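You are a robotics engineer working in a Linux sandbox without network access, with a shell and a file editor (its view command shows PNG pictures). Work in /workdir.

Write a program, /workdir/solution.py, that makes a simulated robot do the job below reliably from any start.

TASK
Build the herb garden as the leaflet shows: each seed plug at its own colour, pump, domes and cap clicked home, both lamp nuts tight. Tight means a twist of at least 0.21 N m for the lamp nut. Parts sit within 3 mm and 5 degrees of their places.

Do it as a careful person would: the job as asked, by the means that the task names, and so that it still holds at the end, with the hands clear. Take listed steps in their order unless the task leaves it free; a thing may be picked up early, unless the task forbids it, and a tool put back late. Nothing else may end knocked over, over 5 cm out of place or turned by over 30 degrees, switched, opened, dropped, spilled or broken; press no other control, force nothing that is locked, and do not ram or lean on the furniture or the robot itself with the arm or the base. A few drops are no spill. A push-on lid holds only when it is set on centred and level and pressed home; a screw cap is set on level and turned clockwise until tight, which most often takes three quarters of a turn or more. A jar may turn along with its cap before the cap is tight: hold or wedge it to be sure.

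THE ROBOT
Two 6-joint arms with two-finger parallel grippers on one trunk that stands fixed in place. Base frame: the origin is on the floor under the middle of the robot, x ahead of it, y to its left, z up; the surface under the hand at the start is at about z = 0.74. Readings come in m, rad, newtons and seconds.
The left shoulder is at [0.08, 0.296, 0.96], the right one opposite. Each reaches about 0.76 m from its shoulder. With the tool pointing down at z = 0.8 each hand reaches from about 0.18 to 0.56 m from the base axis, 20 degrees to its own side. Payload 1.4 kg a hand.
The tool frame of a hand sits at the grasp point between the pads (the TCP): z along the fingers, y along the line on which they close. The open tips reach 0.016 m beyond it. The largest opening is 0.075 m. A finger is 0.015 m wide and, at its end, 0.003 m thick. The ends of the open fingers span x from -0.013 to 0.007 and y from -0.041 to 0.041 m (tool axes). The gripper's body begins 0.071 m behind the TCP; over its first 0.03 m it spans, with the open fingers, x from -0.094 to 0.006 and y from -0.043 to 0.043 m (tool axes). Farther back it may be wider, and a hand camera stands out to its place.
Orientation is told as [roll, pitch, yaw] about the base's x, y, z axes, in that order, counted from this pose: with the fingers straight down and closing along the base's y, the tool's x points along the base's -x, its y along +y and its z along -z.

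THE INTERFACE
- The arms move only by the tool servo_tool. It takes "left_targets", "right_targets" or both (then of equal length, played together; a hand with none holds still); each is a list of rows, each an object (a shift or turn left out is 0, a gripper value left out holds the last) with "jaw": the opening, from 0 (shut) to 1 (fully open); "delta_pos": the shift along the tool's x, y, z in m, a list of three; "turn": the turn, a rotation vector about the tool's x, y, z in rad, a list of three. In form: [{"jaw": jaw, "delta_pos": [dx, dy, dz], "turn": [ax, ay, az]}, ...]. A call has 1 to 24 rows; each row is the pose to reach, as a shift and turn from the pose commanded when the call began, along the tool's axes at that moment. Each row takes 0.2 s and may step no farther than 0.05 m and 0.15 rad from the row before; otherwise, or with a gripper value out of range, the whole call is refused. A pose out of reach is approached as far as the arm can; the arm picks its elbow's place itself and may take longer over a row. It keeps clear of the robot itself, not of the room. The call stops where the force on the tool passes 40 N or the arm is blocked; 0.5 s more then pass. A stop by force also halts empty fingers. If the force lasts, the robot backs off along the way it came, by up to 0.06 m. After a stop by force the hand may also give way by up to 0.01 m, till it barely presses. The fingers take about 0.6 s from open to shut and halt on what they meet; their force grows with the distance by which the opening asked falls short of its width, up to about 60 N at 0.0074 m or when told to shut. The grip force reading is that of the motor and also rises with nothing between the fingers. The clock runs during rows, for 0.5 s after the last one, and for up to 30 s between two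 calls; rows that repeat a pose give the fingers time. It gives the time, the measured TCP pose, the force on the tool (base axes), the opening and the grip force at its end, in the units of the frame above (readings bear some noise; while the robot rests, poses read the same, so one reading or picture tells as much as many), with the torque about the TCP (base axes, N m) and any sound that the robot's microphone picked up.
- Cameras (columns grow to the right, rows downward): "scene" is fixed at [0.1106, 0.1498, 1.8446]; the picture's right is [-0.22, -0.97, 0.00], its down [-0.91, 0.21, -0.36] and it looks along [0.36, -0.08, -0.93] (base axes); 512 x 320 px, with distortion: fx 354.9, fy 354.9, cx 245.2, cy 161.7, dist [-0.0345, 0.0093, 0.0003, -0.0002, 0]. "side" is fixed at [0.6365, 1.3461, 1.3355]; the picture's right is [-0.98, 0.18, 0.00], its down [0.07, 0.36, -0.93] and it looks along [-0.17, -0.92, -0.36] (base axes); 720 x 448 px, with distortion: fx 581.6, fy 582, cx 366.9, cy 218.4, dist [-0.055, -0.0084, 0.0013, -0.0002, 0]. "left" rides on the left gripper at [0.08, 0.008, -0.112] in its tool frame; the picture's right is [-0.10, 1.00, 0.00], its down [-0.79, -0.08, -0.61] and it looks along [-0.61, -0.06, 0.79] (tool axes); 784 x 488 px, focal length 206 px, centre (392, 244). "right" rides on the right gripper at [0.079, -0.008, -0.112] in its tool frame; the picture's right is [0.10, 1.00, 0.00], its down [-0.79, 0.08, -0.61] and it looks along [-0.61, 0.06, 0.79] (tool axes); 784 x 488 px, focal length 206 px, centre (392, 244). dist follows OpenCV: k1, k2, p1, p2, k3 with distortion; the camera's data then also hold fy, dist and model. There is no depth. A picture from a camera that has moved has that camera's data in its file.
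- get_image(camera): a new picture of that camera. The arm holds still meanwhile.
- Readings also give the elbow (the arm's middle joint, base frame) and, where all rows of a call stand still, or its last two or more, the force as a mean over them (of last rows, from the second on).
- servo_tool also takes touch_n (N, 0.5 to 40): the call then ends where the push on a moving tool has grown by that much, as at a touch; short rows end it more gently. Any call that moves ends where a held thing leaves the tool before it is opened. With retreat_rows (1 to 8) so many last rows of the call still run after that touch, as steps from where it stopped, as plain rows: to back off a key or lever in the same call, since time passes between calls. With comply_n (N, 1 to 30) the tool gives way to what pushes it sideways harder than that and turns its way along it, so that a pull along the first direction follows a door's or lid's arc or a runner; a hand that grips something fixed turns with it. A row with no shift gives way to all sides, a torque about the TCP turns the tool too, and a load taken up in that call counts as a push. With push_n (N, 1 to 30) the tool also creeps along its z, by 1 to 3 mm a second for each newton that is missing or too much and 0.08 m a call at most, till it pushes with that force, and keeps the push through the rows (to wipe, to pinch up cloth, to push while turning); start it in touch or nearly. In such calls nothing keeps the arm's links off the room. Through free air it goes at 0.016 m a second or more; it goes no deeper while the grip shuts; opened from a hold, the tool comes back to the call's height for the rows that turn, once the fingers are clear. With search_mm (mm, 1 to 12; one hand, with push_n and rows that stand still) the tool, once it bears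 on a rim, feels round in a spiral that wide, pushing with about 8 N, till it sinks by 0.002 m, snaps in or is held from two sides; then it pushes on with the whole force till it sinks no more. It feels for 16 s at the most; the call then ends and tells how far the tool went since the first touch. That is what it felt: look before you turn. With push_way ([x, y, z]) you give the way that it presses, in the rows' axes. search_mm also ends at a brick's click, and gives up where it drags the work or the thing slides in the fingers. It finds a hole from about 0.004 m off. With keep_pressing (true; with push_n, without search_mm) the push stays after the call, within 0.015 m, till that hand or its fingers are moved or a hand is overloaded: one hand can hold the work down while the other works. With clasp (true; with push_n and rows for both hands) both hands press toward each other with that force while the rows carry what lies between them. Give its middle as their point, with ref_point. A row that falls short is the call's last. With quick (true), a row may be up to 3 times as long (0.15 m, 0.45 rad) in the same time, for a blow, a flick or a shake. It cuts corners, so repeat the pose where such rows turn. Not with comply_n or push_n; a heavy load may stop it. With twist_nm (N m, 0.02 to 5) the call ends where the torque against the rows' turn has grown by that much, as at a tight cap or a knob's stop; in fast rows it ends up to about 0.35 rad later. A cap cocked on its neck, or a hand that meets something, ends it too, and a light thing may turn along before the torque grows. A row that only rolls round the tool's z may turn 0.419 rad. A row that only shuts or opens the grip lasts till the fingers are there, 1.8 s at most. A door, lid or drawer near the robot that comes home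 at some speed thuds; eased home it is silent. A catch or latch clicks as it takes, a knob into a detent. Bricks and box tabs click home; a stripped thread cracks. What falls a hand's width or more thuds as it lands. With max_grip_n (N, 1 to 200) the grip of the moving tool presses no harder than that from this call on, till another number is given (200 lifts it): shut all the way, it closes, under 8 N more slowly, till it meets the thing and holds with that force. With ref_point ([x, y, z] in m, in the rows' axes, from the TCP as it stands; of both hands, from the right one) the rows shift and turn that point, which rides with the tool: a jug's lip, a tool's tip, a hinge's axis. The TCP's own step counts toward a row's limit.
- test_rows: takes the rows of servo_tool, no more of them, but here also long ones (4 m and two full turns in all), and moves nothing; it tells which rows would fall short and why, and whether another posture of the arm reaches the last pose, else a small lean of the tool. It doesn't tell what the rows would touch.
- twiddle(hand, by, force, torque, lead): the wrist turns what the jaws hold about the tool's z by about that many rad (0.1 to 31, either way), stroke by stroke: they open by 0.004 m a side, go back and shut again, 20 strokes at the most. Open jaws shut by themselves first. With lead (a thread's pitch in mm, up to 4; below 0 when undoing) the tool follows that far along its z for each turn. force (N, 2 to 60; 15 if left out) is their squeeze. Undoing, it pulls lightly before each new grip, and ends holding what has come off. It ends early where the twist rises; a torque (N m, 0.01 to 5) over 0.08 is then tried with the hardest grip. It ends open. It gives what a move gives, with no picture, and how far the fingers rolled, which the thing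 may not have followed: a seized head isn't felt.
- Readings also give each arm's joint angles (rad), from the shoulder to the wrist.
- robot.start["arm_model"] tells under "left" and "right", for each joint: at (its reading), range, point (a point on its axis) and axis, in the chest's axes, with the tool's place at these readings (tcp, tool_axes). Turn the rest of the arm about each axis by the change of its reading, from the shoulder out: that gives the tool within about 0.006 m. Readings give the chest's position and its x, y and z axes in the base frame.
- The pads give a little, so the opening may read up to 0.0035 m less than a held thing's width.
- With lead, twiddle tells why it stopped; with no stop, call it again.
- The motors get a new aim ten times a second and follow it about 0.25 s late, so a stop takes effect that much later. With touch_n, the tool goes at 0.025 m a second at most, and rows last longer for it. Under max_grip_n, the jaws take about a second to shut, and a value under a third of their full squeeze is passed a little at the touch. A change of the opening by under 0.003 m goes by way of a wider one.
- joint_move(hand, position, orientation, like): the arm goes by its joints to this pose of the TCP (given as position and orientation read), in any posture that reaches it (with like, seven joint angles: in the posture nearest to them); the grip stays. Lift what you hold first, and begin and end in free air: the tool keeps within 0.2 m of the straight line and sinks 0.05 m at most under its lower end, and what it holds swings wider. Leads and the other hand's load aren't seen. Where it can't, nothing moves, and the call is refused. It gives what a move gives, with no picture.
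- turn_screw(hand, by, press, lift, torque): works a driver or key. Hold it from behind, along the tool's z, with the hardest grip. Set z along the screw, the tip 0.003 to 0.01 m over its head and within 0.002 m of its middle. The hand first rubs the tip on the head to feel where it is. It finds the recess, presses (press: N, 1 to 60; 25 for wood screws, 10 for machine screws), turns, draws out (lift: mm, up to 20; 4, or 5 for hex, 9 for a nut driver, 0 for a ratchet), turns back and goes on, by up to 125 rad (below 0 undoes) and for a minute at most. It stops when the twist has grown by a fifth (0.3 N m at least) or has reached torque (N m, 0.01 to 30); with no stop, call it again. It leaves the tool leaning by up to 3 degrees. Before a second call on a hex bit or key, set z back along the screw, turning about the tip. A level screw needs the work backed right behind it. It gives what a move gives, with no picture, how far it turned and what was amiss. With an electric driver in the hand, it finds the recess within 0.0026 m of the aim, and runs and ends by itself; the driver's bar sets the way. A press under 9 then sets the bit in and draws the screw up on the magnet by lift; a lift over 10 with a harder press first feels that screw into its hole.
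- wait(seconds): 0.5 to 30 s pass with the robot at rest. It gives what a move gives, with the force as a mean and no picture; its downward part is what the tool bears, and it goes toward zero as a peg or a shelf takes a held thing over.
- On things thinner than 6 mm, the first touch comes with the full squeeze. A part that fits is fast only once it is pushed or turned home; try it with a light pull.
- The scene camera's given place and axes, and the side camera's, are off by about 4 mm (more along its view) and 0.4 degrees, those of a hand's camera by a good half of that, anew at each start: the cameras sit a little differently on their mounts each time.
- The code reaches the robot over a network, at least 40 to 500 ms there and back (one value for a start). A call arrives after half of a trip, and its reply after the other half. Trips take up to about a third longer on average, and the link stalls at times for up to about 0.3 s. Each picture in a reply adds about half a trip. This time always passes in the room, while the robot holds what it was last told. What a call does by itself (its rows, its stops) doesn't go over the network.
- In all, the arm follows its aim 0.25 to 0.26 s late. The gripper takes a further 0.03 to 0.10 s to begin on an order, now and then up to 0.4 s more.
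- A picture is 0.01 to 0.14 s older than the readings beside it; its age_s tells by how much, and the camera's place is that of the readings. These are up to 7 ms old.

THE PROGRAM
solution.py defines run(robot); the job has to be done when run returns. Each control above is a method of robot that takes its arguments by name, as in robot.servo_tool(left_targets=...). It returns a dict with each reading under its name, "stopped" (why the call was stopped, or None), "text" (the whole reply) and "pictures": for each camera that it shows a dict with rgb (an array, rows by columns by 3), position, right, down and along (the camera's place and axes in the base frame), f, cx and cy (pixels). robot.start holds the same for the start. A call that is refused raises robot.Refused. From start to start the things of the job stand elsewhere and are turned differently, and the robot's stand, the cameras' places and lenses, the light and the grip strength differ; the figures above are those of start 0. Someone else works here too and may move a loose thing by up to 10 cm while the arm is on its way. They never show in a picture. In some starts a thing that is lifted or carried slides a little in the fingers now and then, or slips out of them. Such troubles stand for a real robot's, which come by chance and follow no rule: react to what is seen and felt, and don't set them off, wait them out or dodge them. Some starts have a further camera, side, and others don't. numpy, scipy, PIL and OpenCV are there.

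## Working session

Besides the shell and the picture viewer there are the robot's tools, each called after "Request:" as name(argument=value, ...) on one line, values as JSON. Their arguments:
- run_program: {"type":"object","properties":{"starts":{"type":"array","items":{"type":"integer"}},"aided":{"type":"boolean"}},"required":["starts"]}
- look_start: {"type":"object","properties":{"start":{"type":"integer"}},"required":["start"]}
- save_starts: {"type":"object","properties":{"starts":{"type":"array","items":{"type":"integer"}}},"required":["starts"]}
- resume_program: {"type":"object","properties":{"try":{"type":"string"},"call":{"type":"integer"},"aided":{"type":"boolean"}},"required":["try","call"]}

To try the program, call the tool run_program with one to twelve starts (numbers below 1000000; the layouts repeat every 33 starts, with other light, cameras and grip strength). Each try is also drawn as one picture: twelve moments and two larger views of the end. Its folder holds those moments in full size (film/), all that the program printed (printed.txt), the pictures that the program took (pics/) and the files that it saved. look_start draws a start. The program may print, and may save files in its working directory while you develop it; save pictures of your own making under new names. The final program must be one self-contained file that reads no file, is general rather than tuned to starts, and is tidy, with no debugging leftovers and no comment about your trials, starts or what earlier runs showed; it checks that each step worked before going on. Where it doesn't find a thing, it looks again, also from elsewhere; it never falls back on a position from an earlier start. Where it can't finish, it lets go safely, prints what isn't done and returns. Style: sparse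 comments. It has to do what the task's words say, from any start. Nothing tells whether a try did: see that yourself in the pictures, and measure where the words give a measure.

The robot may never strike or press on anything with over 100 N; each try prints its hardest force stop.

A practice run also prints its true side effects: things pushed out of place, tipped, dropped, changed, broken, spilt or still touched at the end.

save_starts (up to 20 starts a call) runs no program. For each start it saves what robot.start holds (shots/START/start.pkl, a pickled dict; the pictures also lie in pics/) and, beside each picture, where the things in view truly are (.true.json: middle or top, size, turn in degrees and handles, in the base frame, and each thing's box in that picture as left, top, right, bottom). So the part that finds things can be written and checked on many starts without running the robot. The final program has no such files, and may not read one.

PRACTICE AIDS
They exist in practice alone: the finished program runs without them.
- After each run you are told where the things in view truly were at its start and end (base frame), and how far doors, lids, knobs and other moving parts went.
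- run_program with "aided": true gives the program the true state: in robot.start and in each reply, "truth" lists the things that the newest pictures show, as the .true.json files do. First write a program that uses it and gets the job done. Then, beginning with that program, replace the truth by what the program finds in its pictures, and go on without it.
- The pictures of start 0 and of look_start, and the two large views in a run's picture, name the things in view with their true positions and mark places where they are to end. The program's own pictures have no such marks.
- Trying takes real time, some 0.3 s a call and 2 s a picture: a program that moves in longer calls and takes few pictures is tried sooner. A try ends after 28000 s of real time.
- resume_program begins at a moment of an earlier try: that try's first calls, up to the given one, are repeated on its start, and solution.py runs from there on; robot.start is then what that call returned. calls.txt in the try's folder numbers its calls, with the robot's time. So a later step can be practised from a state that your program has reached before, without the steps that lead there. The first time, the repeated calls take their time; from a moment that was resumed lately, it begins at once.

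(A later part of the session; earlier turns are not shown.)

```bash
cd /workdir && cat src/12_job.py
```

```text
# ---------------------------------------------------------------- the job

Step = namedtuple('Step', 'name kind action anchors arguments', defaults=[(), ()])
BAR_THICKNESS = 15.7 * MM
# The twist that the wrist reads on a tight nut: what is asked, the joints' friction and a margin.
TIGHT = 0.21 + 0.12 + 0.15
SLOPE = 2.7 * DEG
SWAY = doubt(0, (0.2, 0.2, 0))


def leaflet():
    """The steps in their order; a fitted part's seat is given in mm on the part that an earlier step fitted."""
    def fit(name, kind, anchor, *seat):
        return Step(name, kind, 'fit', [anchor], (kind, *seat))

    yield Step('tank within reach', 'tank', 'draw_tank')
    yield fit('pump', 'pump', 'tank within reach', (0, 0, 7.5), [Gate(62, 6), Gate(5.5, 0.7, 2.5, 11)], 20, CLICK)
    yield fit('deck', 'deck', 'tank within reach', (0, 0, 62), [Gate(20, 0.8)], 30)
    for herb, (_, x) in HERBS.items():
        yield fit(f'{herb} basket', 'basket', 'deck', (x, 0, -31.3), [Gate(35.8, 1.4)], 60)
    for herb in HERBS:
        yield fit(f'{herb} plug', herb, f'{herb} basket', (0, 0, 4.3), [Gate(44.7, 2.2), Gate(25.7, 1.3)], 70)
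    for herb in HERBS:
        yield fit(f'{herb} dome', 'dome', f'{herb} basket', (0, 0, 39.8), [Gate(23.5, 2.5), Gate(9.1, 0.9)], 20, CLICK)
    yield fit('cap', 'cap', 'deck', (0, 0, 6.4), [Gate(16.4, 0.9)], 20, CLICK)
    for k, x in enumerate((-POST_X, POST_X), 1):
        yield fit(f'post {k}', 'post', 'tank within reach', (x, 0, 40), [Gate(29.4, 0.6)], 57, 6)
    yield Step('lamp bar', 'bar', 'mount_bar', ['post 1', 'post 2'])
    for k in (1, 2):
        yield fit(f'nut {k}', 'nut', f'post {k}', (0, 0, 171), [Gate(3.5, 0.9, -2)], 40)
    yield Step('nuts tight', 'nut', 'tighten', ['nut 1', 'nut 2'])


def between(A, B, share):
    return A @ small(difference(A, B) * share)


class Gardener(Handler):
    """The steps of the leaflet."""

    def __init__(self, robot):
        super().__init__(robot)
        self.done = {}

    def ends(self, T):
        """For each arm, the sign of x at the end of a long part that is nearer to it."""
        return {arm: arm.sign * np.sign(T[1, 0]) for arm in self.arms}

    def workplace(self, tank):
        """The pose, straight ahead of which the way is free, in which both sockets are best reached."""
        fixed, options = self.obstacles(tank, *self.world.all(*SMALL)), []
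        ahead = np.sign(tank.T[1, 0]) * 90
        for x, y, turn in itertools.product(np.arange(0.41, 0.56, 0.005), np.arange(-0.12, 0.17, 0.01), range(-9, 10, 3)):
            T = pose((x, y, TABLE), rz((ahead + turn) * DEG))
            far = max(norm((carry(T, EX * end * POST_X * MM) - shoulder(arm.side)[:3, 3])[:2])
                      for arm, end in self.ends(T).items())
            options.append((far + 0.001 * abs(turn), T))
        bar = self.world.all('bar')
        for _, T in sorted(options, key=lambda option: option[0]):
            balls = np.array([shape_balls(between(tank.T, T, share), tank.shape) for share in (0.35, 0.7, 1)])
            if clearance(balls[-1] - (0.004, 0, 0, 0), bar, 0) > 0.029 and clearance(balls, fixed, 0).min() > 0.008:
                return T
        raise Mishap('there is no room to draw the tank nearer')

    def end_holds(self, thing, way, places, without):
        """A hold for each arm, at its end of a long part, that serves all along a way, or None."""
        chosen, things = [], self.obstacles(thing, *without)
        for arm, end in self.ends(thing.T).items():
            holds = [hold for x, y in places
                     for hold in self.holds(thing, thing.T, range(-40, 51, 10), [arm], (end * x, y, 0), 0, without)]
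            costs = [self.rate(arm, [T @ hold.G for T in way], hold.width + SPARE, 0, things, 0.04).max()
                     + 0.2 * self.rate(arm, [thing.T @ hold.G], hold.width + 0.026, 0, [thing])[0] for hold in holds]
            if min(costs, default=np.inf) == np.inf:
                return None
            chosen.append(holds[np.argmin(costs)])
        dbg('end holds', [hold.lean for hold in chosen])
        return chosen

    def draw_tank(self):
        """Clears the way and draws the tank near enough to work on it with upright hands."""
        tank = self.world.the('tank')
        goal = self.workplace(tank)
        way = [between(tank.T, goal, share) for share in np.linspace(0, 1, 16)]
        movable = [thing for thing in self.world.all(*SMALL)
                   if clearance(shape_balls(thing.T, thing.shape), [tank], 0) > 0.01 or self.any_holds(thing, thing.T)]
        holds = self.end_holds(tank, way + [raised(goal, 0.04)], [(0.1655, y) for y in (-0.025, 0, 0.025)], movable)
        if not holds:
            raise Mishap('the tank is out of reach')
        dbg('tank goal', goal[:3, 3], yaw_of(goal) / DEG, [h.lean for h in holds])
        balls = np.vstack([shape_balls(T, tank.shape) for T in way]
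                          + [arm_balls(h.arm, h.arm.reach(T @ h.G), h.width + SPARE) for T in way for h in holds])
        nuts = dict(zip(sorted(self.world.all('nut'), key=lambda nut: -nut.T[1, 3]), self.ends(goal).items()))
        for thing in sorted(movable, key=lambda thing: -thing.shape.high[2]):
            kept = [goal] + [pose(-0.06 * EX) @ goal] * (thing in nuts)
            room = min(clearance(shape_balls(T, tank.shape), [thing], 0) for T in kept)
            if clearance(balls, [thing], 0) < 0.008 or room < (0.029 if thing in nuts else 0.015):
                puts = []
                if thing in nuts:
                    arm, end = nuts[thing]
                    puts = self.holds(thing, goal @ pose((end * POST_X * MM, 0, 0.21)), LEANS[:4], [arm])
                self.park(thing, puts, [Posed(T, tank.shape) for T in way + kept])
        dbg_save(self, 'cleared')
        self.grasp(tank, *holds)
        grips = {arm: inv(tank.T) @ arm.T for arm in self.arms}
        self.follow({arm: [arm.solve(T @ G) for T in way] for arm, G in grips.items()})
        beyond = dict.fromkeys(grips, 0)
        for _ in range(3):
            misses = {arm: (carry(goal @ G, PAD) - carry(arm.T, PAD)) * (1, 1, 0) for arm, G in grips.items()}
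            dbg('  dragged', *[miss / MM for miss in misses.values()])
            if max(map(norm, misses.values())) < 7 * MM:
                break
            beyond = {arm: np.clip(beyond[arm] + 0.8 * misses[arm], -0.04, 0.04) for arm in grips}
            self.follow({arm: list(np.linspace(arm.aim, arm.solve(pose(beyond[arm]) @ goal @ G), 5)[1:])
                         for arm, G in grips.items()})
        self.jaws(self.arms, holds[0].width + SPARE)
        tank.local = goal
        tank.forget(doubt((8, 5, 0.2), (0.05, 0.05, 2)))
        self.rise(self.arms, 0.04)
        for arm in self.arms:
            self.confirm(arm, tank)
        self.world.changed |= len(movable) < len(self.world.all(*SMALL))
        dbg('tank', difference(goal, tank.T) / doubt(1, 1))
        return tank

    def mount_bar(self, *posts):
        """Lays the bar over one stud and then the other, with a hand at each of its holes."""
        def seat():
            a, b = (carry(post.T, EZ * SHOULDER) for post in posts)
            return pose((a + b) / 2, rz(yaw + wrap(np.arctan2(b[1] - a[1], b[0] - a[0]) - yaw, np.pi)))

        def over(height, slope=0.0):
            T = raised(seat(), height)
            return pose(T[:3, 3], rx(slope) @ ry(-tilt * (0.3 + 0.7 * height / 0.04)) @ T[:3, :3])

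        def poses(T):
            return {arm: T @ inv(local) for arm, local in in_hand.items()}

        def bring(way):
            self.follow({arm: [arm.solve(poses(T)[arm]) for T in way] for arm in self.arms})

        def aim(arm):
            hole = carry(arm.T @ in_hand[arm], EX * self.ends(origin)[arm] * POST_X * MM)
            return Aim(hole, carry(own[arm].T, EZ * own[arm].shape.high[2]), 0)

        def sight(arm, anew=True):
            bar.parent, bar.local = arm, in_hand[arm]
            if anew:
                bar.forget(0)
                bar.loosen(doubt((1.5, 0.4, 1.5), (1, 1.5, 1)), arm.T)
                own[arm].loosen(SWAY)
                self.confirm(arm, own[arm], bar)
                in_hand[arm] = bar.local
            near, far = aim(arm), aim(self.other(arm))
            far.mark[1:] = (far.point + near.mark - near.point)[1], near.mark[2] + SLOPE * (far.point - near.point)[1]
            return {arm: near, self.other(arm): far}

        own = {self.nearer(post.T): post for post in posts}
        bar = self.world.the('bar')
        self.world.ground(bar, self.world.floor_under(bar.middle, bar))
        origin, yaw = bar.T, yaw_of(bar.T)
        for spans, tilt in itertools.product([(0.155, 0.17), (0.11, 0.13)], np.array([0, 3, 6, 9, 13]) * DEG):
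            before = raised(between(origin, over(0.04), 0.3), 0.7 * (over(0.04) - origin)[2, 3])
            way = [between(A, B, share) for A, B in ((origin, before), (before, over(0.04)))
                   for share in np.linspace(0.1, 1, 10)]
            places = [(span, np.clip(0.26 - origin[0, 3], 0, 0.004) * origin[0, 1]) for span in spans]
            holds = self.end_holds(bar, way + [over(0.04, SLOPE), over(0)], places, self.world.all('tank', 'deck'))
            if holds:
                break
        else:
            raise Mishap('the bar cannot be lifted over the posts')
        dbg('tilt', tilt / DEG, [hold.G[:2, 3] for hold in holds])
        self.grasp(bar, *holds)
        in_hand = {hold.arm: inv(pose(-hold.G[1, 3] * EY) @ hold.G) for hold in holds}
        self.left.held = self.right.held = bar
        try:
            for part in (way[:2], way[2:10], way[10:]):
                bring(part)
                for arm in self.arms:
                    sight(arm)
            self.glide(poses(over(0.04, SLOPE)))
            for arm in (self.right, self.left):
                self.enter(functools.partial(sight, arm), Gate(25, 1.1))
            self.glide(poses(over(-MM)), 0.004)
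            studs = [(aim.mark - aim.point)[2] for aim in (sight(arm)[arm] for arm in self.arms)]
            dbg('studs', np.array(studs) / MM)
            if min(studs) < BAR_THICKNESS + 4 * MM:
                raise Mishap('the bar does not come down onto the posts')
        except Mishap:
            self.play({arm: [arm.q] for arm in self.arms})
            reached = np.argmin([norm((poses(T)[self.left] - self.left.T)[:3, 3]) for T in way])
            self.glide(poses(way[reached]), 0.006)
            bring(way[reached::-1] + [origin])
            raise
        self.left.held = self.right.held = None
        bar.parent, bar.local = posts[0].parent, inv(posts[0].parent.T) @ seat()
        bar.forget(doubt((0.8, 0.8, 0.15), (0.5, 0.05, 0.25)))
        self.jaws(self.arms, holds[0].width + SPARE)
        self.rise(self.arms, 0.035)
        for arm in self.arms:
            self.look(arm, bar)
        dbg('bar', difference(seat(), bar.T) / doubt(1, 1))
        return bar

    def gap_under(self, arm, nut):
        """Looks how high a nut on its stud stands over the bar."""
        bar = self.world.the('bar')
        bar.loosen(doubt((0.5, 0.5, 0), (0.2, 0, 0.2)))
        nut.parent.loosen(SWAY)
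        nut.loosen(doubt((0.2, 0.2, 0.8), 0))
        self.confirm(arm, bar, nut)
        x, y, z = (inv(bar.T) @ nut.T)[:3, 3]
        dbg('  nut at', np.array([abs(x) - POST_X * MM, y, z - BAR_THICKNESS]) / MM, 'tilt', (inv(bar.T) @ nut.T)[:2, 2] / DEG)
        return z - BAR_THICKNESS

    def start_nut(self, arm, seat):
        """Sets a nut on its stud, turns it into the thread and tries it with a light pull."""
        nut, bar = arm.held, self.world.the('bar')
        self.thread(arm, seat)
        axis, way = pose(nut.T[:3, 3]), [arm.q]
        for k in range(1, 20):
            T = raised(axis @ pose(R=rz(-0.1 * k)) @ inv(axis) @ arm.T, -2 * MM)
            if arm.reach(raised(T, 0.02), 0.04) is None or arm.reach(T) is None:
                break
            way.append(arm.solve(T))
        self.play({arm: arm.lead(way + way[-1:])})
        down = arm.T
        dbg('  first stroke', len(way), arm.twist, (nut.T - seat.T)[:3, 3] / MM)
        self.play({arm: arm.lead(arm.line(raised(down, CLEAR), 0.002))})
        covariance = np.diag(doubt((1.5, 1.5, 3), (1, 1, 0.4)) ** 2)
        seen = fit([self.picture(arm)], raised(bar.T, 2 * MM), bar.shape, covariance, self.world.scene(bar))
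        gap = (inv(seen.T) @ nut.T)[2, 3] - BAR_THICKNESS
        dbg('  pulled', (arm.T - down)[:3, 3] / MM, 'gap %.1f' % (gap / MM), seen.support, difference(bar.T, seen.T) / doubt(1, 1))
        if gap > 11 * MM or not arm.laden:
            raise Mishap('the nut has not caught its thread')
        self.press(arm, down, axis[:3, 3], [6])
        self.release(arm)

    def swing(self, arm, nut):
        """The grips on a nut along the longest clockwise turn that an arm can give it."""
        things, runs = self.obstacles(nut, *self.world.all('bar', 'post')), []
        for lean in (15, 25, 35):
            grips = [grasp_pose('nut', lean, azimuth) for azimuth in range(175, -180, -7)]
            costs = self.rate(arm, [pose(nut.T[:3, 3]) @ G for G in grips], 0.055, 0.03, things)
            runs += [[G for G, _ in run] for free, run in itertools.groupby(zip(grips, costs < np.inf), lambda e: e[1])
                     if free]
        best = max(runs, key=lambda run: min(len(run), 26), default=[])[:26]
        if len(best) < 6:
            raise Mishap('there is no room to turn the nut')
        return best

    def stroke(self, nuts, swings):
        """Grips nuts, turns them till they resist and swings the open hands back. Tells the twist that each took at first."""
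        poses = {arm: [pose(nut.T[:3, 3]) @ G for G in swings[arm]] for arm, nut in nuts.items()}
        self.approach({arm: way[0] for arm, way in poses.items()}, 2 * MM, 2 * MM)
        self.shut(nuts, 50)
        if min(arm.width for arm in nuts) < 0.024:
            raise Mishap('the fingers did not close on the nut')
        ways = {arm: [arm.solve(raised(T, -0.5 * MM)) for T in way] for arm, way in poses.items()}
        self.play({arm: arm.lead(way[:2]) for arm, way in ways.items()})
        twists = {arm: arm.twist for arm in nuts}
        loose = {arm: arm.lead(way[2:]) for arm, way in ways.items() if twists[arm] < TIGHT}
        if loose:
            self.play(loose, twist_nm=float(np.clip(0.4 - max(twists[arm] for arm in loose), 0.08, 0.25)))
        dbg('  stroke', [(arm.side[0], twists[arm], arm.twist, round(arm.width / MM, 1)) for arm in nuts])
        self.jaws(nuts, 0.055)
        backs = {arm: way[np.argmax([T[:3, 1] @ arm.T[:3, 1] for T in way])::-2] + way[:1] for arm, way in poses.items()}
        self.follow({arm: [arm.solve(raised(T, 5 * MM)) for T in way] for arm, way in backs.items()}, quick=True)
        return twists

    def tighten(self, *nuts):
        """Turns both nuts, stroke by stroke, till they bear on the bar and take the twist that is asked."""
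        loose = {self.nearer(nut.T): nut for nut in nuts}
        swings = {arm: self.swing(arm, nut) for arm, nut in loose.items()}
        self.go({arm: arm.solve(raised(pose(nut.T[:3, 3]) @ swings[arm][0], 0.025)) for arm, nut in loose.items()}, 0.055)
        for _ in range(10 + 400 // min(map(len, swings.values()))):
            gaps = {arm: self.gap_under(arm, nut) for arm, nut in loose.items()}
            for arm, twist in self.stroke(loose, swings).items():
                if twist >= TIGHT and gaps[arm] > 3 * MM:
                    raise Mishap('a nut jams before it reaches the bar')
                if twist >= TIGHT:
                    del loose[arm]
                    self.rise([arm], 0.03)
            if not loose:
                return nuts[0]
        raise Mishap('a nut does not get tight')

    def nearer(self, T):
        """The arm on whose side of the tank a pose lies."""
        return self.left if T[1, 3] > self.world.the('tank').T[1, 3] else self.right

    def deliver(self, put, arm, place):
        """Puts a held part somewhere, and tries again as long as it stays in the hand."""
        for tries_left in (2, 1, 0):
            try:
                return put(arm, place)
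            except Mishap as mishap:
                dbg('MISHAP in hand', mishap)
                self.play({arm: [arm.q]})
                if not (tries_left and arm.laden):
                    raise
                self.rise([arm], max(0.02, self.sunken(arm.held) + 0.012))
                arm.held.loosen(doubt((3, 0.3, 3), (1, 6, 1)), arm.T)
                self.confirm(arm, arm.held)

    def park(self, thing, puts, reserved):
        """Moves a part clear of the reserved poses."""
        hold, T = self.plan(thing, puts, reserved)
        self.pick(thing, hold)
        self.deliver(self.set_down, hold.arm, T)

    def free(self, thing):
        """Moves the loose parts away that keep the hands from a part."""
        balls = shape_balls(thing.T, thing.shape)
        for other in sorted(self.world.all(*SMALL), key=lambda other: clearance(balls, [other], 0)):
            if other is not thing and not other.parent and clearance(balls, [other], 0) < 0.025:
                if not self.any_holds(thing, thing.T) and self.any_holds(other, other.T):
                    self.park(other, [], [thing])

    def fit(self, anchor, kind, *place):
        """Fetches a part, regripping it on the way if need be, and fits it."""
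        seat = self.world.expected = Seat(anchor, kind, *place)
        loose = [thing for thing in self.world.all(kind) if thing not in self.done.values()]
        if not loose:
            raise Mishap(f'no {kind} is to be found')
        thing = min(loose, key=lambda thing: norm(thing.middle - seat.T[:3, 3]) / self.world.trust(kind, thing.T) ** 3)
        for _ in range(5):
            puts = self.holds(thing, seat.T, seat.leans, [self.nearer(seat.T)] * (kind in ('post', 'nut')), rise=seat.overhead)
            puts = [put for put in puts if kind != 'post' or put.azimuth % 180 == 90]
            if not puts:
                raise Mishap(f'the place of the {kind} cannot be reached')
            if seat.bears(thing, *NEARLY * (seat.force == CLICK)) and self.world.trust(kind, thing.T) == 1:
                arm = puts[0].arm
                self.go({arm: arm.solve(raised(seat.T @ puts[0].G, hover_height(kind)))}, puts[0].width + SPARE)
                break
            self.free(thing)
            hold, T = self.plan(thing, puts)
            arm = hold.arm
            self.pick(thing, hold)
            if T is None:
                self.deliver(self.start_nut if kind == 'nut' else self.insert, arm, seat)
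                break
            self.deliver(self.set_down, arm, T)
        else:
            raise Mishap(f'no grip on the {kind} serves to fit it')
        self.secure(arm, thing, seat)
        self.world.expected, self.clicked = None, False
        return thing

    def let_go(self):
        """Sets down what the hands still hold, opens them and lifts them clear."""
        self.play({arm: [arm.q] for arm in self.arms})
        for arm in self.arms:
            thing = arm.held
            if arm.laden and thing.kind != 'bar':
                with contextlib.suppress(Mishap):
                    self.rise([arm], max(0.02, self.sunken(thing) + 0.012))
                for place in itertools.islice(self.spots(thing, [arm], []), 6):
                    with contextlib.suppress(Mishap):
                        if arm.laden:
                            self.set_down(arm, pose(place) @ resting(thing.kind, levelled(thing.kind, thing.T)[:3, :3]))
            if arm.held:
                self.world.lose(arm.held)
                arm.held = None
        shut = [arm for arm in self.arms if arm.shut]
        if shut:
            self.jaws(shut, max(arm.width for arm in shut) + SPARE)
        with contextlib.suppress(Mishap):
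            self.rise(self.arms, 0.03)

    def left_to_do(self):
        things = self.world.things if self.world else []
        return [step for step in leaflet() if self.done.get(step.name) not in things]

    def build(self):
        """Works through the leaflet; after a mishap it lets go, looks round again and takes the step anew."""
        failures, surprises = Counter(), 0
        while self.left_to_do():
            step = self.left_to_do()[0]
            try:
                if not self.world:
                    self.survey()
                    dbg_save(self, 'survey')
                elif self.world.changed:
                    known = list(self.world.things)
                    self.resurvey(step.kind)
                    for thing in self.world.all('post', *SMALL):
                        if thing not in known and not thing.parent:
                            self.inspect(thing)
                else:
                    self.done[step.name] = getattr(self, step.action)(*map(self.done.get, step.anchors), *step.arguments)
                    self.left.troubles, self.right.troubles, surprises = [], [], 0
                    dbg_save(self, step.name)
            except Mishap as mishap:
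                dbg('MISHAP', step.name, mishap)
                surprises += isinstance(mishap, Surprise)
                if isinstance(mishap, Surprise) and surprises % 4:
                    continue
                failures[step.name] += 1
                for arm in self.arms:
                    arm.troubles.append(arm.q)
                    arm.drag[:] = arm.FRICTION
                self.let_go()
                if failures[step.name] > 8:
                    raise
                if self.world:
                    self.world.changed = True


def run(robot):
    gardener = Gardener(robot)
    try:
        gardener.build()
    except (Mishap, robot.Refused) as mishap:
        print(f'Stopped: {mishap}. Not done:', ', '.join(step.name for step in gardener.left_to_do()))
    with contextlib.suppress(Mishap, robot.Refused):
        if gardener.left.shut or gardener.right.shut:
            gardener.let_go()
        gardener.withdraw(gardener.arms)
```

```bash
cd /workdir && cat src/10_grasps.py src/09_motion.py
```

```text
# ---------------------------------------------------------------- choosing grasps

Grip = namedtuple('Grip', 'widths tips force')
Hold = namedtuple('Hold', 'cost arm lean azimuth width G')


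def all_round(width):
    return dict.fromkeys(range(0, 360, 15), width)


# A part's width (mm) at each turn of the hand about it, the height of the fingertips on it, and the squeeze.
GRIPS = {'basket': Grip(all_round(33), 41.5, 20), 'dome': Grip(all_round(39.8), 12, 45),
         'cap': Grip(all_round(35.6), 4.5, 50), 'nut': Grip(all_round(31.5), 3.5, 25),
         'deck': Grip(all_round(26.6), 8, 50), 'pump': Grip({0: 31.7, 90: 39.7, 180: 31.7, 270: 39.7}, 11, 55),
         'post': Grip(dict.fromkeys((0, 90, 180, 270), 15.8), 122, 50), 'bar': Grip({0: 48, 180: 48}, 3, 30),
         'tank': Grip({90: 37, 270: 37}, 55, 35), **dict.fromkeys(HERBS, Grip(all_round(24), 48.5, 20))}
LEANS = (0, 10, 20, 30, 40, 50, 57)
STEEP_LEANS = (-45, -38, 63, 70)
SPARE = 0.014
PAD = np.array([0.5, 0, 10]) * MM


@functools.lru_cache(maxsize=None)
def grasp_pose(kind, lean, azimuth):
    """The hand's pose in a part's axes."""
    tips = max(6.1 * np.sin(lean * DEG), -4.2 * np.sin(lean * DEG)) + 6 * max(np.cos(lean * DEG), 0)
    return pose(EZ * (GRIPS[kind].tips + tips) * MM, rz(azimuth * DEG) @ ry(-lean * DEG) @ DOWN) @ pose(-PAD)


def makeshifts(thing):
    """Poorer grips, each with its flaw and width: high up with the very fingertips, or on the ends of a lying part."""
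    kind, shape, T = thing.kind, thing.shape, thing.T
    widths, tips, _ = GRIPS[kind]
    if tilt_of(T) < 0.5:
        widths = widths if kind in SYMMETRY else dict.fromkeys(range(0, 360, 5), widths[0])
        higher = np.clip(shape.high[2] - (tips + 10.5) * MM, 0, 0.011)
        for (azimuth, width), short in itertools.product(widths.items(), (0, 4, 8, 12)):
            shift = pose(EZ * higher - rz(azimuth * DEG)[:, 0] * short * MM)
            grips = [shift @ grasp_pose(kind, lean, azimuth) for lean in (10, 25, 44, 50, 55, 58, 60, 62, 70)]
            yield 0.015 * short ** 2, width * MM, grips
        return
    yaw = np.arctan2(T[1, 2], T[0, 2]) if tilt_of(T) < 2.6 else yaw_of(T)
    for turn, rise, slide in itertools.product(range(0, 360, 90), (0, 3, 6), (0, -0.5, 0.5)):
        frame = pose(thing.middle + rise * MM * EZ + slide * shape.centre[2] * T[:3, 2], rz(yaw + turn * DEG))
        x, y, _ = carry(inv(frame) @ T, shape.points).T
        y = y[np.abs(x) < np.abs(x).min() + 8 * MM]
        if np.ptp(y) < OPEN - SPARE and abs(y.min() + y.max()) < 4 * MM:
            grips = [inv(T) @ frame @ pose(R=ry(-lean * DEG) @ DOWN) @ pose(-PAD) for lean in LEANS]
            yield 0.5 * rise + abs(slide), np.ptp(y), grips


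def hover_height(kind):
    return max(0.03, SHAPES[kind].high[2] - GRIPS[kind].tips * MM + 0.012)


def awkwardness(q, T, gap, room):
    lean = 180 - tilt_of(T) / DEG
    return (abs(lean - 10) / 15 + (q[5] / 1.2) ** 2 + 2 * abs(q[4]) + 6 * max(0, 0.9 - q[2])
            + 6 * max(0, 0.2 - joint_margin(q)) + 500 * max(0, 0.008 - gap) + 150 * max(0, 0.02 - room))


def matching(kind, picks, puts):
    """The cheapest pair of holds that are one and the same grip on a part."""
    period = SYMMETRY.get(kind, 1)
    cheapest = {(hold.arm, hold.lean, hold.azimuth % period): hold for hold in reversed(puts)}
    pairs = [(pick, cheapest.get((pick.arm, pick.lean, pick.azimuth % period))) for pick in picks]
    return min(((pick.cost + put.cost, pick, put) for pick, put in pairs if put), key=lambda p: p[0], default=None)


class Planner(Mover):
    """Decides how to hold a part, and where to set it down between two grips."""

    def rate(self, arm, poses, width, rise, things, margin=0.07):
        """The cost of each pose of the hand; infinite where it can't come down there from above."""
        costs, usable = np.full(len(poses), np.inf), []
        for k, T in enumerate(poses):
            above = arm.reach(raised(T, rise), margin)
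            q = None if above is None else arm.reach(T, margin)
            if q is not None:
                usable.append((k, above, arm_balls(arm, q, width)))
        if usable:
            balls = np.array([entry[2] for entry in usable])
            body = np.hstack([balls[:, balls[0, :, 3] > 0] + (0, 0, height, 0) for height in (0.02, 0.06)])
            for (k, above, _), gap, room in zip(usable, clearance(balls, things, TABLE - MM), clearance(body, things, 0)):
                if gap > 1.5 * MM:
                    shunned = sum(np.exp(-(norm(above - q) / 0.4) ** 2) for q in arm.troubles)
                    cramped = poses[k][0, 3] < 0.33 and max(0, 0.012 - arm.trunk_gap(arm.reach(poses[k], 0)))
                    costs[k] = awkwardness(above, poses[k], gap, room) + 2 * shunned + 200 * cramped
        return costs

    def holds(self, thing, T, leans=LEANS, arms=None, at=(0, 0, 0), rise=0, without=()):
        """The ways to hold a part that lies at this pose, the best first."""
        kind, found = thing.kind, []
        widths, things = GRIPS[kind].widths, self.obstacles(thing, *without)
        for arm, width in itertools.product(arms or self.arms, set(widths.values())):
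            grips = [(lean, azimuth, pose(at) @ grasp_pose(kind, lean, azimuth))
                     for lean in leans for azimuth in widths if widths[azimuth] == width]
            grips = [grip for grip in grips if abs(T[2] @ grip[2][:, 1]) < 0.3 and T[2] @ grip[2][:, 2] < -0.3]
            costs = self.rate(arm, [T @ G for _, _, G in grips], width * MM + SPARE, max(rise, hover_height(kind)), things)
            found += [Hold(cost + 10 * abs(T[2] @ G[:, 1]), arm, lean, azimuth, width * MM, G)
                      for cost, (lean, azimuth, G) in zip(costs, grips) if cost < np.inf]
        return sorted(found, key=lambda hold: hold.cost)

    def any_holds(self, thing, T):
        return self.holds(thing, T, LEANS + STEEP_LEANS + tuple(range(80, 315, 10) if tilt_of(T) > 0.5 else ()))

    def inspect(self, thing):
        """Finds out how a small part lies, from close by and from several sides."""
        poses = [pose(thing.middle + 0.05 * EZ) @ grasp_pose('nut', lean, azimuth)
                 for lean in (10, 25, 40, 55) for azimuth in range(0, 360, 20)]
        arm, costs = min(((arm, self.rate(arm, poses, OPEN, 0, self.obstacles())) for arm in self.arms),
                         key=lambda entry: np.sort(entry[1])[:8].clip(max=20).sum())
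        views = []
        while len(views) < 3 and costs.min() < np.inf:
            T = poses[costs.argmin()]
            costs[[other[:3, 1] @ T[:3, 1] > 0.6 for other in poses]] = np.inf
            self.go({arm: arm.solve(T)}, OPEN)
            views.append(self.glance(arm, thing))
        if views:
            self.world.reconsider(thing, views)

    def spots(self, thing, arms, reserved, handy=0.37):
        """Free places for a part, the handiest first."""
        world = self.world
        if thing.kind == 'deck':
            yield carry(world.the('tank').T, EZ * SHAPES['tank'].high[2])
            return
        low, high = world.bounds
        places = np.array(list(itertools.product(*map(np.arange, low + 0.04, high - 0.04, (0.01, 0.01)), [TABLE])))
        for bar in world.all('bar'):
            if thing.kind not in ('nut', 'post') and not bar.parent:
                places = np.vstack([places, carry(bar.T, np.linspace((-0.12, 0, 0.0158), (0.12, 0, 0.0158), 25))])
        room = np.full(len(places), 1.0)
        for other in self.obstacles(thing) + reserved:
            outside = np.abs(carry(inv(other.T), places) - other.shape.centre) - (other.shape.high - other.shape.centre)
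            level = np.maximum(outside, 0) * norm(other.T[:2, :3], axis=0)
            room = np.minimum(room, norm(level, axis=1) + (other.shape is SHAPES['bar']) * (places[:, 2] > TABLE + 0.01))
        cost = 2 * norm(places - thing.middle, axis=1) + 50 * np.maximum(0, 0.065 - room)
        for arm in arms:
            cost += 10 * np.maximum(0, np.abs(norm(places[:, :2] - shoulder(arm.side)[:2, 3], axis=1) - handy) - 0.07)
        cost[room < 0.032] = np.inf
        while cost.min() < np.inf:
            place = places[cost.argmin()]
            cost[norm(places - place, axis=1) < 0.04] = np.inf
            yield place

    def stretch(self, thing, reserved):
        """A makeshift hold on a part that is all but out of reach or hemmed in, and a handier pose for it."""
        kind, things, holds = thing.kind, self.obstacles(thing), []
        for arm, (flaw, width, grips) in itertools.product(self.arms, makeshifts(thing)):
            costs = self.rate(arm, [thing.T @ G for G in grips], width + SPARE, hover_height(kind), things, 0.002)
            holds += [Hold(cost + flaw, arm, None, None, width, G) for cost, G in zip(costs, grips) if cost < np.inf]
        R = levelled(kind, thing.T)[:3, :3]
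        for hold in sorted(holds, key=lambda hold: hold.cost)[:1]:
            for place in itertools.islice(self.spots(thing, [hold.arm], reserved, 0.5), 25):
                poses = [pose(place) @ resting(kind, rz(yaw * DEG) @ R) for yaw in range(-60, 61, 10)]
                costs = self.rate(hold.arm, [T @ hold.G for T in poses], hold.width + SPARE, 0.03, things)
                if costs.min() < np.inf and self.any_holds(thing, poses[costs.argmin()]):
                    dbg('stretch', hold.G[:3, 3], hold.arm.solve(thing.T @ hold.G))
                    return hold, poses[costs.argmin()]
        self.world.distrust(thing, 0.9)
        raise Mishap(f'the {kind} cannot be gripped where it is')

    def plan(self, thing, puts, reserved=None):
        """The hold with which to pick a part up, and where to set it down unless it can go straight to a put."""
        kind, picks = thing.kind, self.any_holds(thing, thing.T)
        if not picks:
            return self.stretch(thing, reserved or [])
        direct = matching(kind, picks, puts)
        if direct and not reserved:
            return direct[1], None
        arms, options = {hold.arm for hold in picks[:1] + puts[:1]}, []
        halfway = TIPPED.get(kind, []) if tilt_of(thing.T) > 2.4 else [thing.T[:3, :3]] * int(tilt_of(thing.T) > 1)
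        for place in itertools.islice(self.spots(thing, arms, reserved or []), 25):
            onward = puts
            for R in [np.eye(3)] + halfway:
                period = SYMMETRY.get(kind, 1) if R[2, 2] > 0.9 else 360
                for yaw in range(0, period, 30):
                    T = pose(place) @ resting(kind, rz(yaw * DEG) @ R)
                    there = self.any_holds(thing, T)
                    first, second = matching(kind, picks, there), matching(kind, there, onward or there)
                    if first and second:
                        options.append((first[0] + second[0] + 0.3 * len(options), first[1], T))
                if options:
                    break
                onward = there
            if len(options) >= 3:
                break
        if not options:
            raise Mishap(f'there is no place to set the {kind} down')
        return min(options, key=lambda option: option[0])[1:]
# ---------------------------------------------------------------- moving and looking

HOME = (0.45, 0.0, 1.35, 1.45, 0, 0)
SURVEY = [(0.0, 0.12, 1.27, 1.48, 0.0, 0.0), (0.68, 0.47, 1.07, 1.46, -0.28, -0.9), (0.4, 0.7, 0.72, 1.36, -0.12, -0.9),
          (-0.15, 0.7, 0.72, 1.36, -0.22, 0.41), (-0.71, 0.72, 0.73, 1.21, 0.25, -0.4),
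          (-0.61, 0.41, 1.23, 1.4, 0.1, 0.9), (0.06, 0.16, 1.54, 1.06, 0.0, 0.0)]
VARIANTS = [(0, 0, 0, 0, 0, 0), (0.12, -0.1, 0.12, -0.1, 0, 0.4), (0.22, 0.04, -0.06, -0.15, 0, -0.4)]
ROOMY = 0.03


def clearance(balls, things, floor=TABLE):
    """The least gap between each set of balls and the things or the table."""
    points, radii = balls[..., :3].reshape(-1, 3), balls[..., 3].ravel()
    bottoms = points[:, 2] - radii
    gaps = np.minimum(bottoms - floor, ROOMY)
    for thing in things:
        T, shape = thing.T, thing.shape
        corners = carry(T, shape.corners)
        low, high = corners.min(0), corners.max(0)
        near = np.flatnonzero(bottoms < high[2] + ROOMY)
        for k in (1, 0):
            near = near[np.abs(points[near, k] - (low[k] + high[k]) / 2) < (high[k] - low[k]) / 2 + radii[near] + ROOMY]
        if len(near):
            gaps[near] = np.minimum(gaps[near], shape.distance(carry(inv(T), points[near])) - radii[near])
    return gaps.reshape(balls.shape[:-1]).min(-1)


def arm_balls(arm, q, width):
    T, points, _ = linkage(q + arm.model.offset.value)
    balls = hand_balls(round(width, 3))
    centres = np.vstack([carry(T, balls[:, :3]), np.linspace(points[3], points[2], 7)])
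    return np.c_[carry(arm.model.base.T, centres), np.r_[balls[:, 3], 0.05, [0.04] * 6]]


def shape_balls(T, shape):
    return np.c_[carry(T, shape.points), np.zeros(len(shape.points))]


class Mover(Body):
    """Moves the arms clear of the things and keeps track of these."""

    world = None

    def tour(self, variant=0):
        """Pictures from all over the table; each variant looks from somewhere else."""
        views, twist = [], np.array(VARIANTS[variant])
        low_posts = sum(post.T[2, 3] < TABLE + 0.015 for post in self.world.all('post')) if self.world else 2
        height = 0.07 * (low_posts < 2)
        for stops in zip(SURVEY, SURVEY[:1] + SURVEY[-2:0:-1] + SURVEY[-1:]):
            goals = {arm: lifted(arm.mirrored(q + twist), height) for arm, q in zip(self.arms, stops)}
            self.follow({arm: sweep(arm.q, q) for arm, q in goals.items()})
            views.extend(self.picture(arm) for arm in self.arms)
        return views

    def survey(self):
        """Calibrates the arms and finds the things."""
        views = self.tour()
        for arm in self.arms:
            own = [view for view in views if view.arm is arm]
            balance_colours(own)
            calibrate_mount(own)
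        spots = calibrate(self.belief, views)
        self.world = World(self.belief, views)
        self.world.survey(views, spots)
        if any(map(self.world.missing, KINDS)):
            self.world.survey(views + self.tour(1), spots)

    def resurvey(self, *wanted):
        """Finds out what has moved, and looks from elsewhere too while a wanted thing is missing."""
        self.withdraw(self.arms)
        views = []
        for variant in range(len(VARIANTS)):
            del views[:-2 * len(SURVEY)]
            views += self.tour(variant)
            self.world.review(views)
            dbg_tour(self, views)
            if not any(map(self.world.missing, wanted)):
                break

    def obstacles(self, *without):
        return [thing for thing in self.world.things if thing not in without] if self.world else []

    def gaps(self, arm, way, width):
        balls = np.array([arm_balls(arm, q, width) for q in way])
        if arm.held:
            load = [shape_balls(arm.predict(q) @ arm.held.local, arm.held.shape) for q in way]
            balls = np.concatenate([balls, load], axis=1)
        travel = np.r_[0, np.cumsum(norm(np.diff(balls[..., :3], axis=0), axis=2).mean(1))]
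        trunk = [min(5 * arm.trunk_gap(q) + 0.02, ROOMY) for q in way]
        return np.minimum(clearance(balls, self.obstacles(arm.held)), trunk), travel

    def route(self, arm, goal, width):
        """The lowest way to a posture that keeps clear of everything."""
        def escapes(q):
            for inward, rise in itertools.product((0, 0.05, 0.1), (0, 0.04, 0.09, 0.15, 0.22)):
                yield rise + 8 * inward, [q] + [lifted(q, 0.01, inward)] * (inward > 0) + [lifted(q, rise, inward)] * (rise > 0)

        tried = []
        for (_, out), (_, back) in sorted(itertools.product(escapes(arm.q), escapes(goal)), key=lambda p: p[0][0] + p[1][0]):
            way = sweep(*out, *back[::-1])
            fine = [arm.q] + [q for a, b in zip([arm.q] + way, way) for q in ((a + b) / 2, b)]
            gaps, travel = self.gaps(arm, fine, max(width, arm.width))
            needed = np.minimum(gaps[0] + 0.15 * travel, gaps[-1] + 0.15 * (travel[-1] - travel)) - MM
            tried.append(((gaps - np.minimum(needed, 0.025)).min(), gaps.min() - min(gaps[0], gaps[-1], 0.008), way))
            slack, _, way = max(tried, key=lambda entry: entry[0])
            if slack >= -0.004 * (len(tried) // 25):
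                dbg_route(slack, len(tried))
                return way
            if len(tried) == 74:
                break
        slack, loss, way = max(tried, key=lambda entry: entry[0] + entry[1])
        dbg_route(slack, 99)
        if loss < -4 * MM:
            raise Mishap('there is no free way for the arm')
        return way

    def follow(self, ways, width=None, **options):
        aims = {arm: arm.lead(way) for arm, way in ways.items()}
        rest = max(settling([arm.q] + way) for arm, way in ways.items())
        if not self.play({arm: way + way[-1:] * rest for arm, way in aims.items()}, width, **options):
            raise Mishap('a move was stopped')

    def withdraw(self, arms):
        ways = {arm: self.route(arm, arm.mirrored(HOME), 0) for arm in arms
                if np.abs(arm.q - arm.mirrored(HOME)).max() > 0.1}
        if ways:
            self.follow(ways)

    def go(self, goals, width=None):
        """Moves arms to postures; an arm with no goal gets out of the way first."""
        self.withdraw([arm for arm in self.arms if arm not in goals])
        self.follow({arm: self.route(arm, q, width or 0) for arm, q in goals.items()}, width)

    def glide(self, goals, step=0.012, **options):
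        """Moves hands straight to poses."""
        self.follow({arm: arm.line(T, step) for arm, T in goals.items()}, **options)

    def rise(self, arms, height):
        """Lifts hands straight up, or as nearly so as they can."""
        ways = {}
        for arm in arms:
            try:
                ways[arm] = arm.line(raised(arm.T, height))
            except Mishap:
                ways[arm] = [lifted(arm.q, share * height) for share in (0.25, 0.5, 0.75, 1)]
        self.follow(ways)

    def jaws(self, arms, width):
        """Sets the opening of grippers on slack arms."""
        self.play({arm: [arm.q] * 2 for arm in arms}, width)

    def shut(self, arms, force):
        """Closes grippers on slack arms till they squeeze; the lighter the squeeze, the longer that takes."""
        ways = {arm: [arm.q] * (2 + int(100 / force)) for arm in arms}
        for _ in range(4):
            self.play(ways, 0, max_grip_n=force)
            if min(arm.squeeze for arm in arms) > 0.5 * force:
                break

    def trim(self, goals, points, turning):
        """Takes out small level errors at a point of each hand with the wrist, which sticks least."""
        rows, ways = {}, {}
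        for arm, T in goals.items():
            now, point, count = arm.T, carry(inv(arm.T), points[arm]), 2 + turning
            miss = np.r_[(carry(T, point) - carry(now, point))[:2], rotvec(T[:3, :3] @ now[:3, :3].T)[2]]
            step = np.zeros(6)
            step[3:3 + count] = np.linalg.solve(levers(arm.posture.angles, point)[[0, 1, 5][:count], 3:3 + count],
                                                miss[:count])
            way = ways[arm] = np.sign(step) * (np.abs(step) > 0.0015)
            slack, friction = arm.q + np.clip(arm.aim - arm.q, -0.002, 0.002) * (way == 0), arm.friction(arm.q, way)
            run_up, aim = slack - friction - 0.012 * way, slack + step + friction
            rows[arm] = [run_up, run_up, aim - 0.01 * way, aim, aim]
            dbg_trim(arm, step)
        if not self.play(rows):
            raise Mishap('a move was stopped')
        for arm, way in ways.items():
            arm.learn(way)

    def glance(self, arm, *without):
        """Takes a picture and corrects the belief by the nearest things in it."""
        view, world = self.picture(arm), self.world
        eye = view.T[:3, 3]
        marks = [t for t in self.obstacles(*without) if t.kind != 'leaflet' and view.shows(t.T, t.shape)]
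        for mark in sorted(marks, key=lambda t: norm(t.middle - eye) - t.shape.radius)[:4]:
            match = world.observe(view, mark)
            dbg_mark(mark, match)
            world.changed |= mark.kind in SMALL and not mark.parent and match.amount > 30 and 0 < match.support < 0.3
        return view

    def look(self, arm, *things):
        """Tells how well each thing shows in a new picture."""
        view = self.glance(arm, *things)
        matches = [self.world.track(view, thing) for thing in things]
        dbg_view(self, view, things, matches)
        return matches
```

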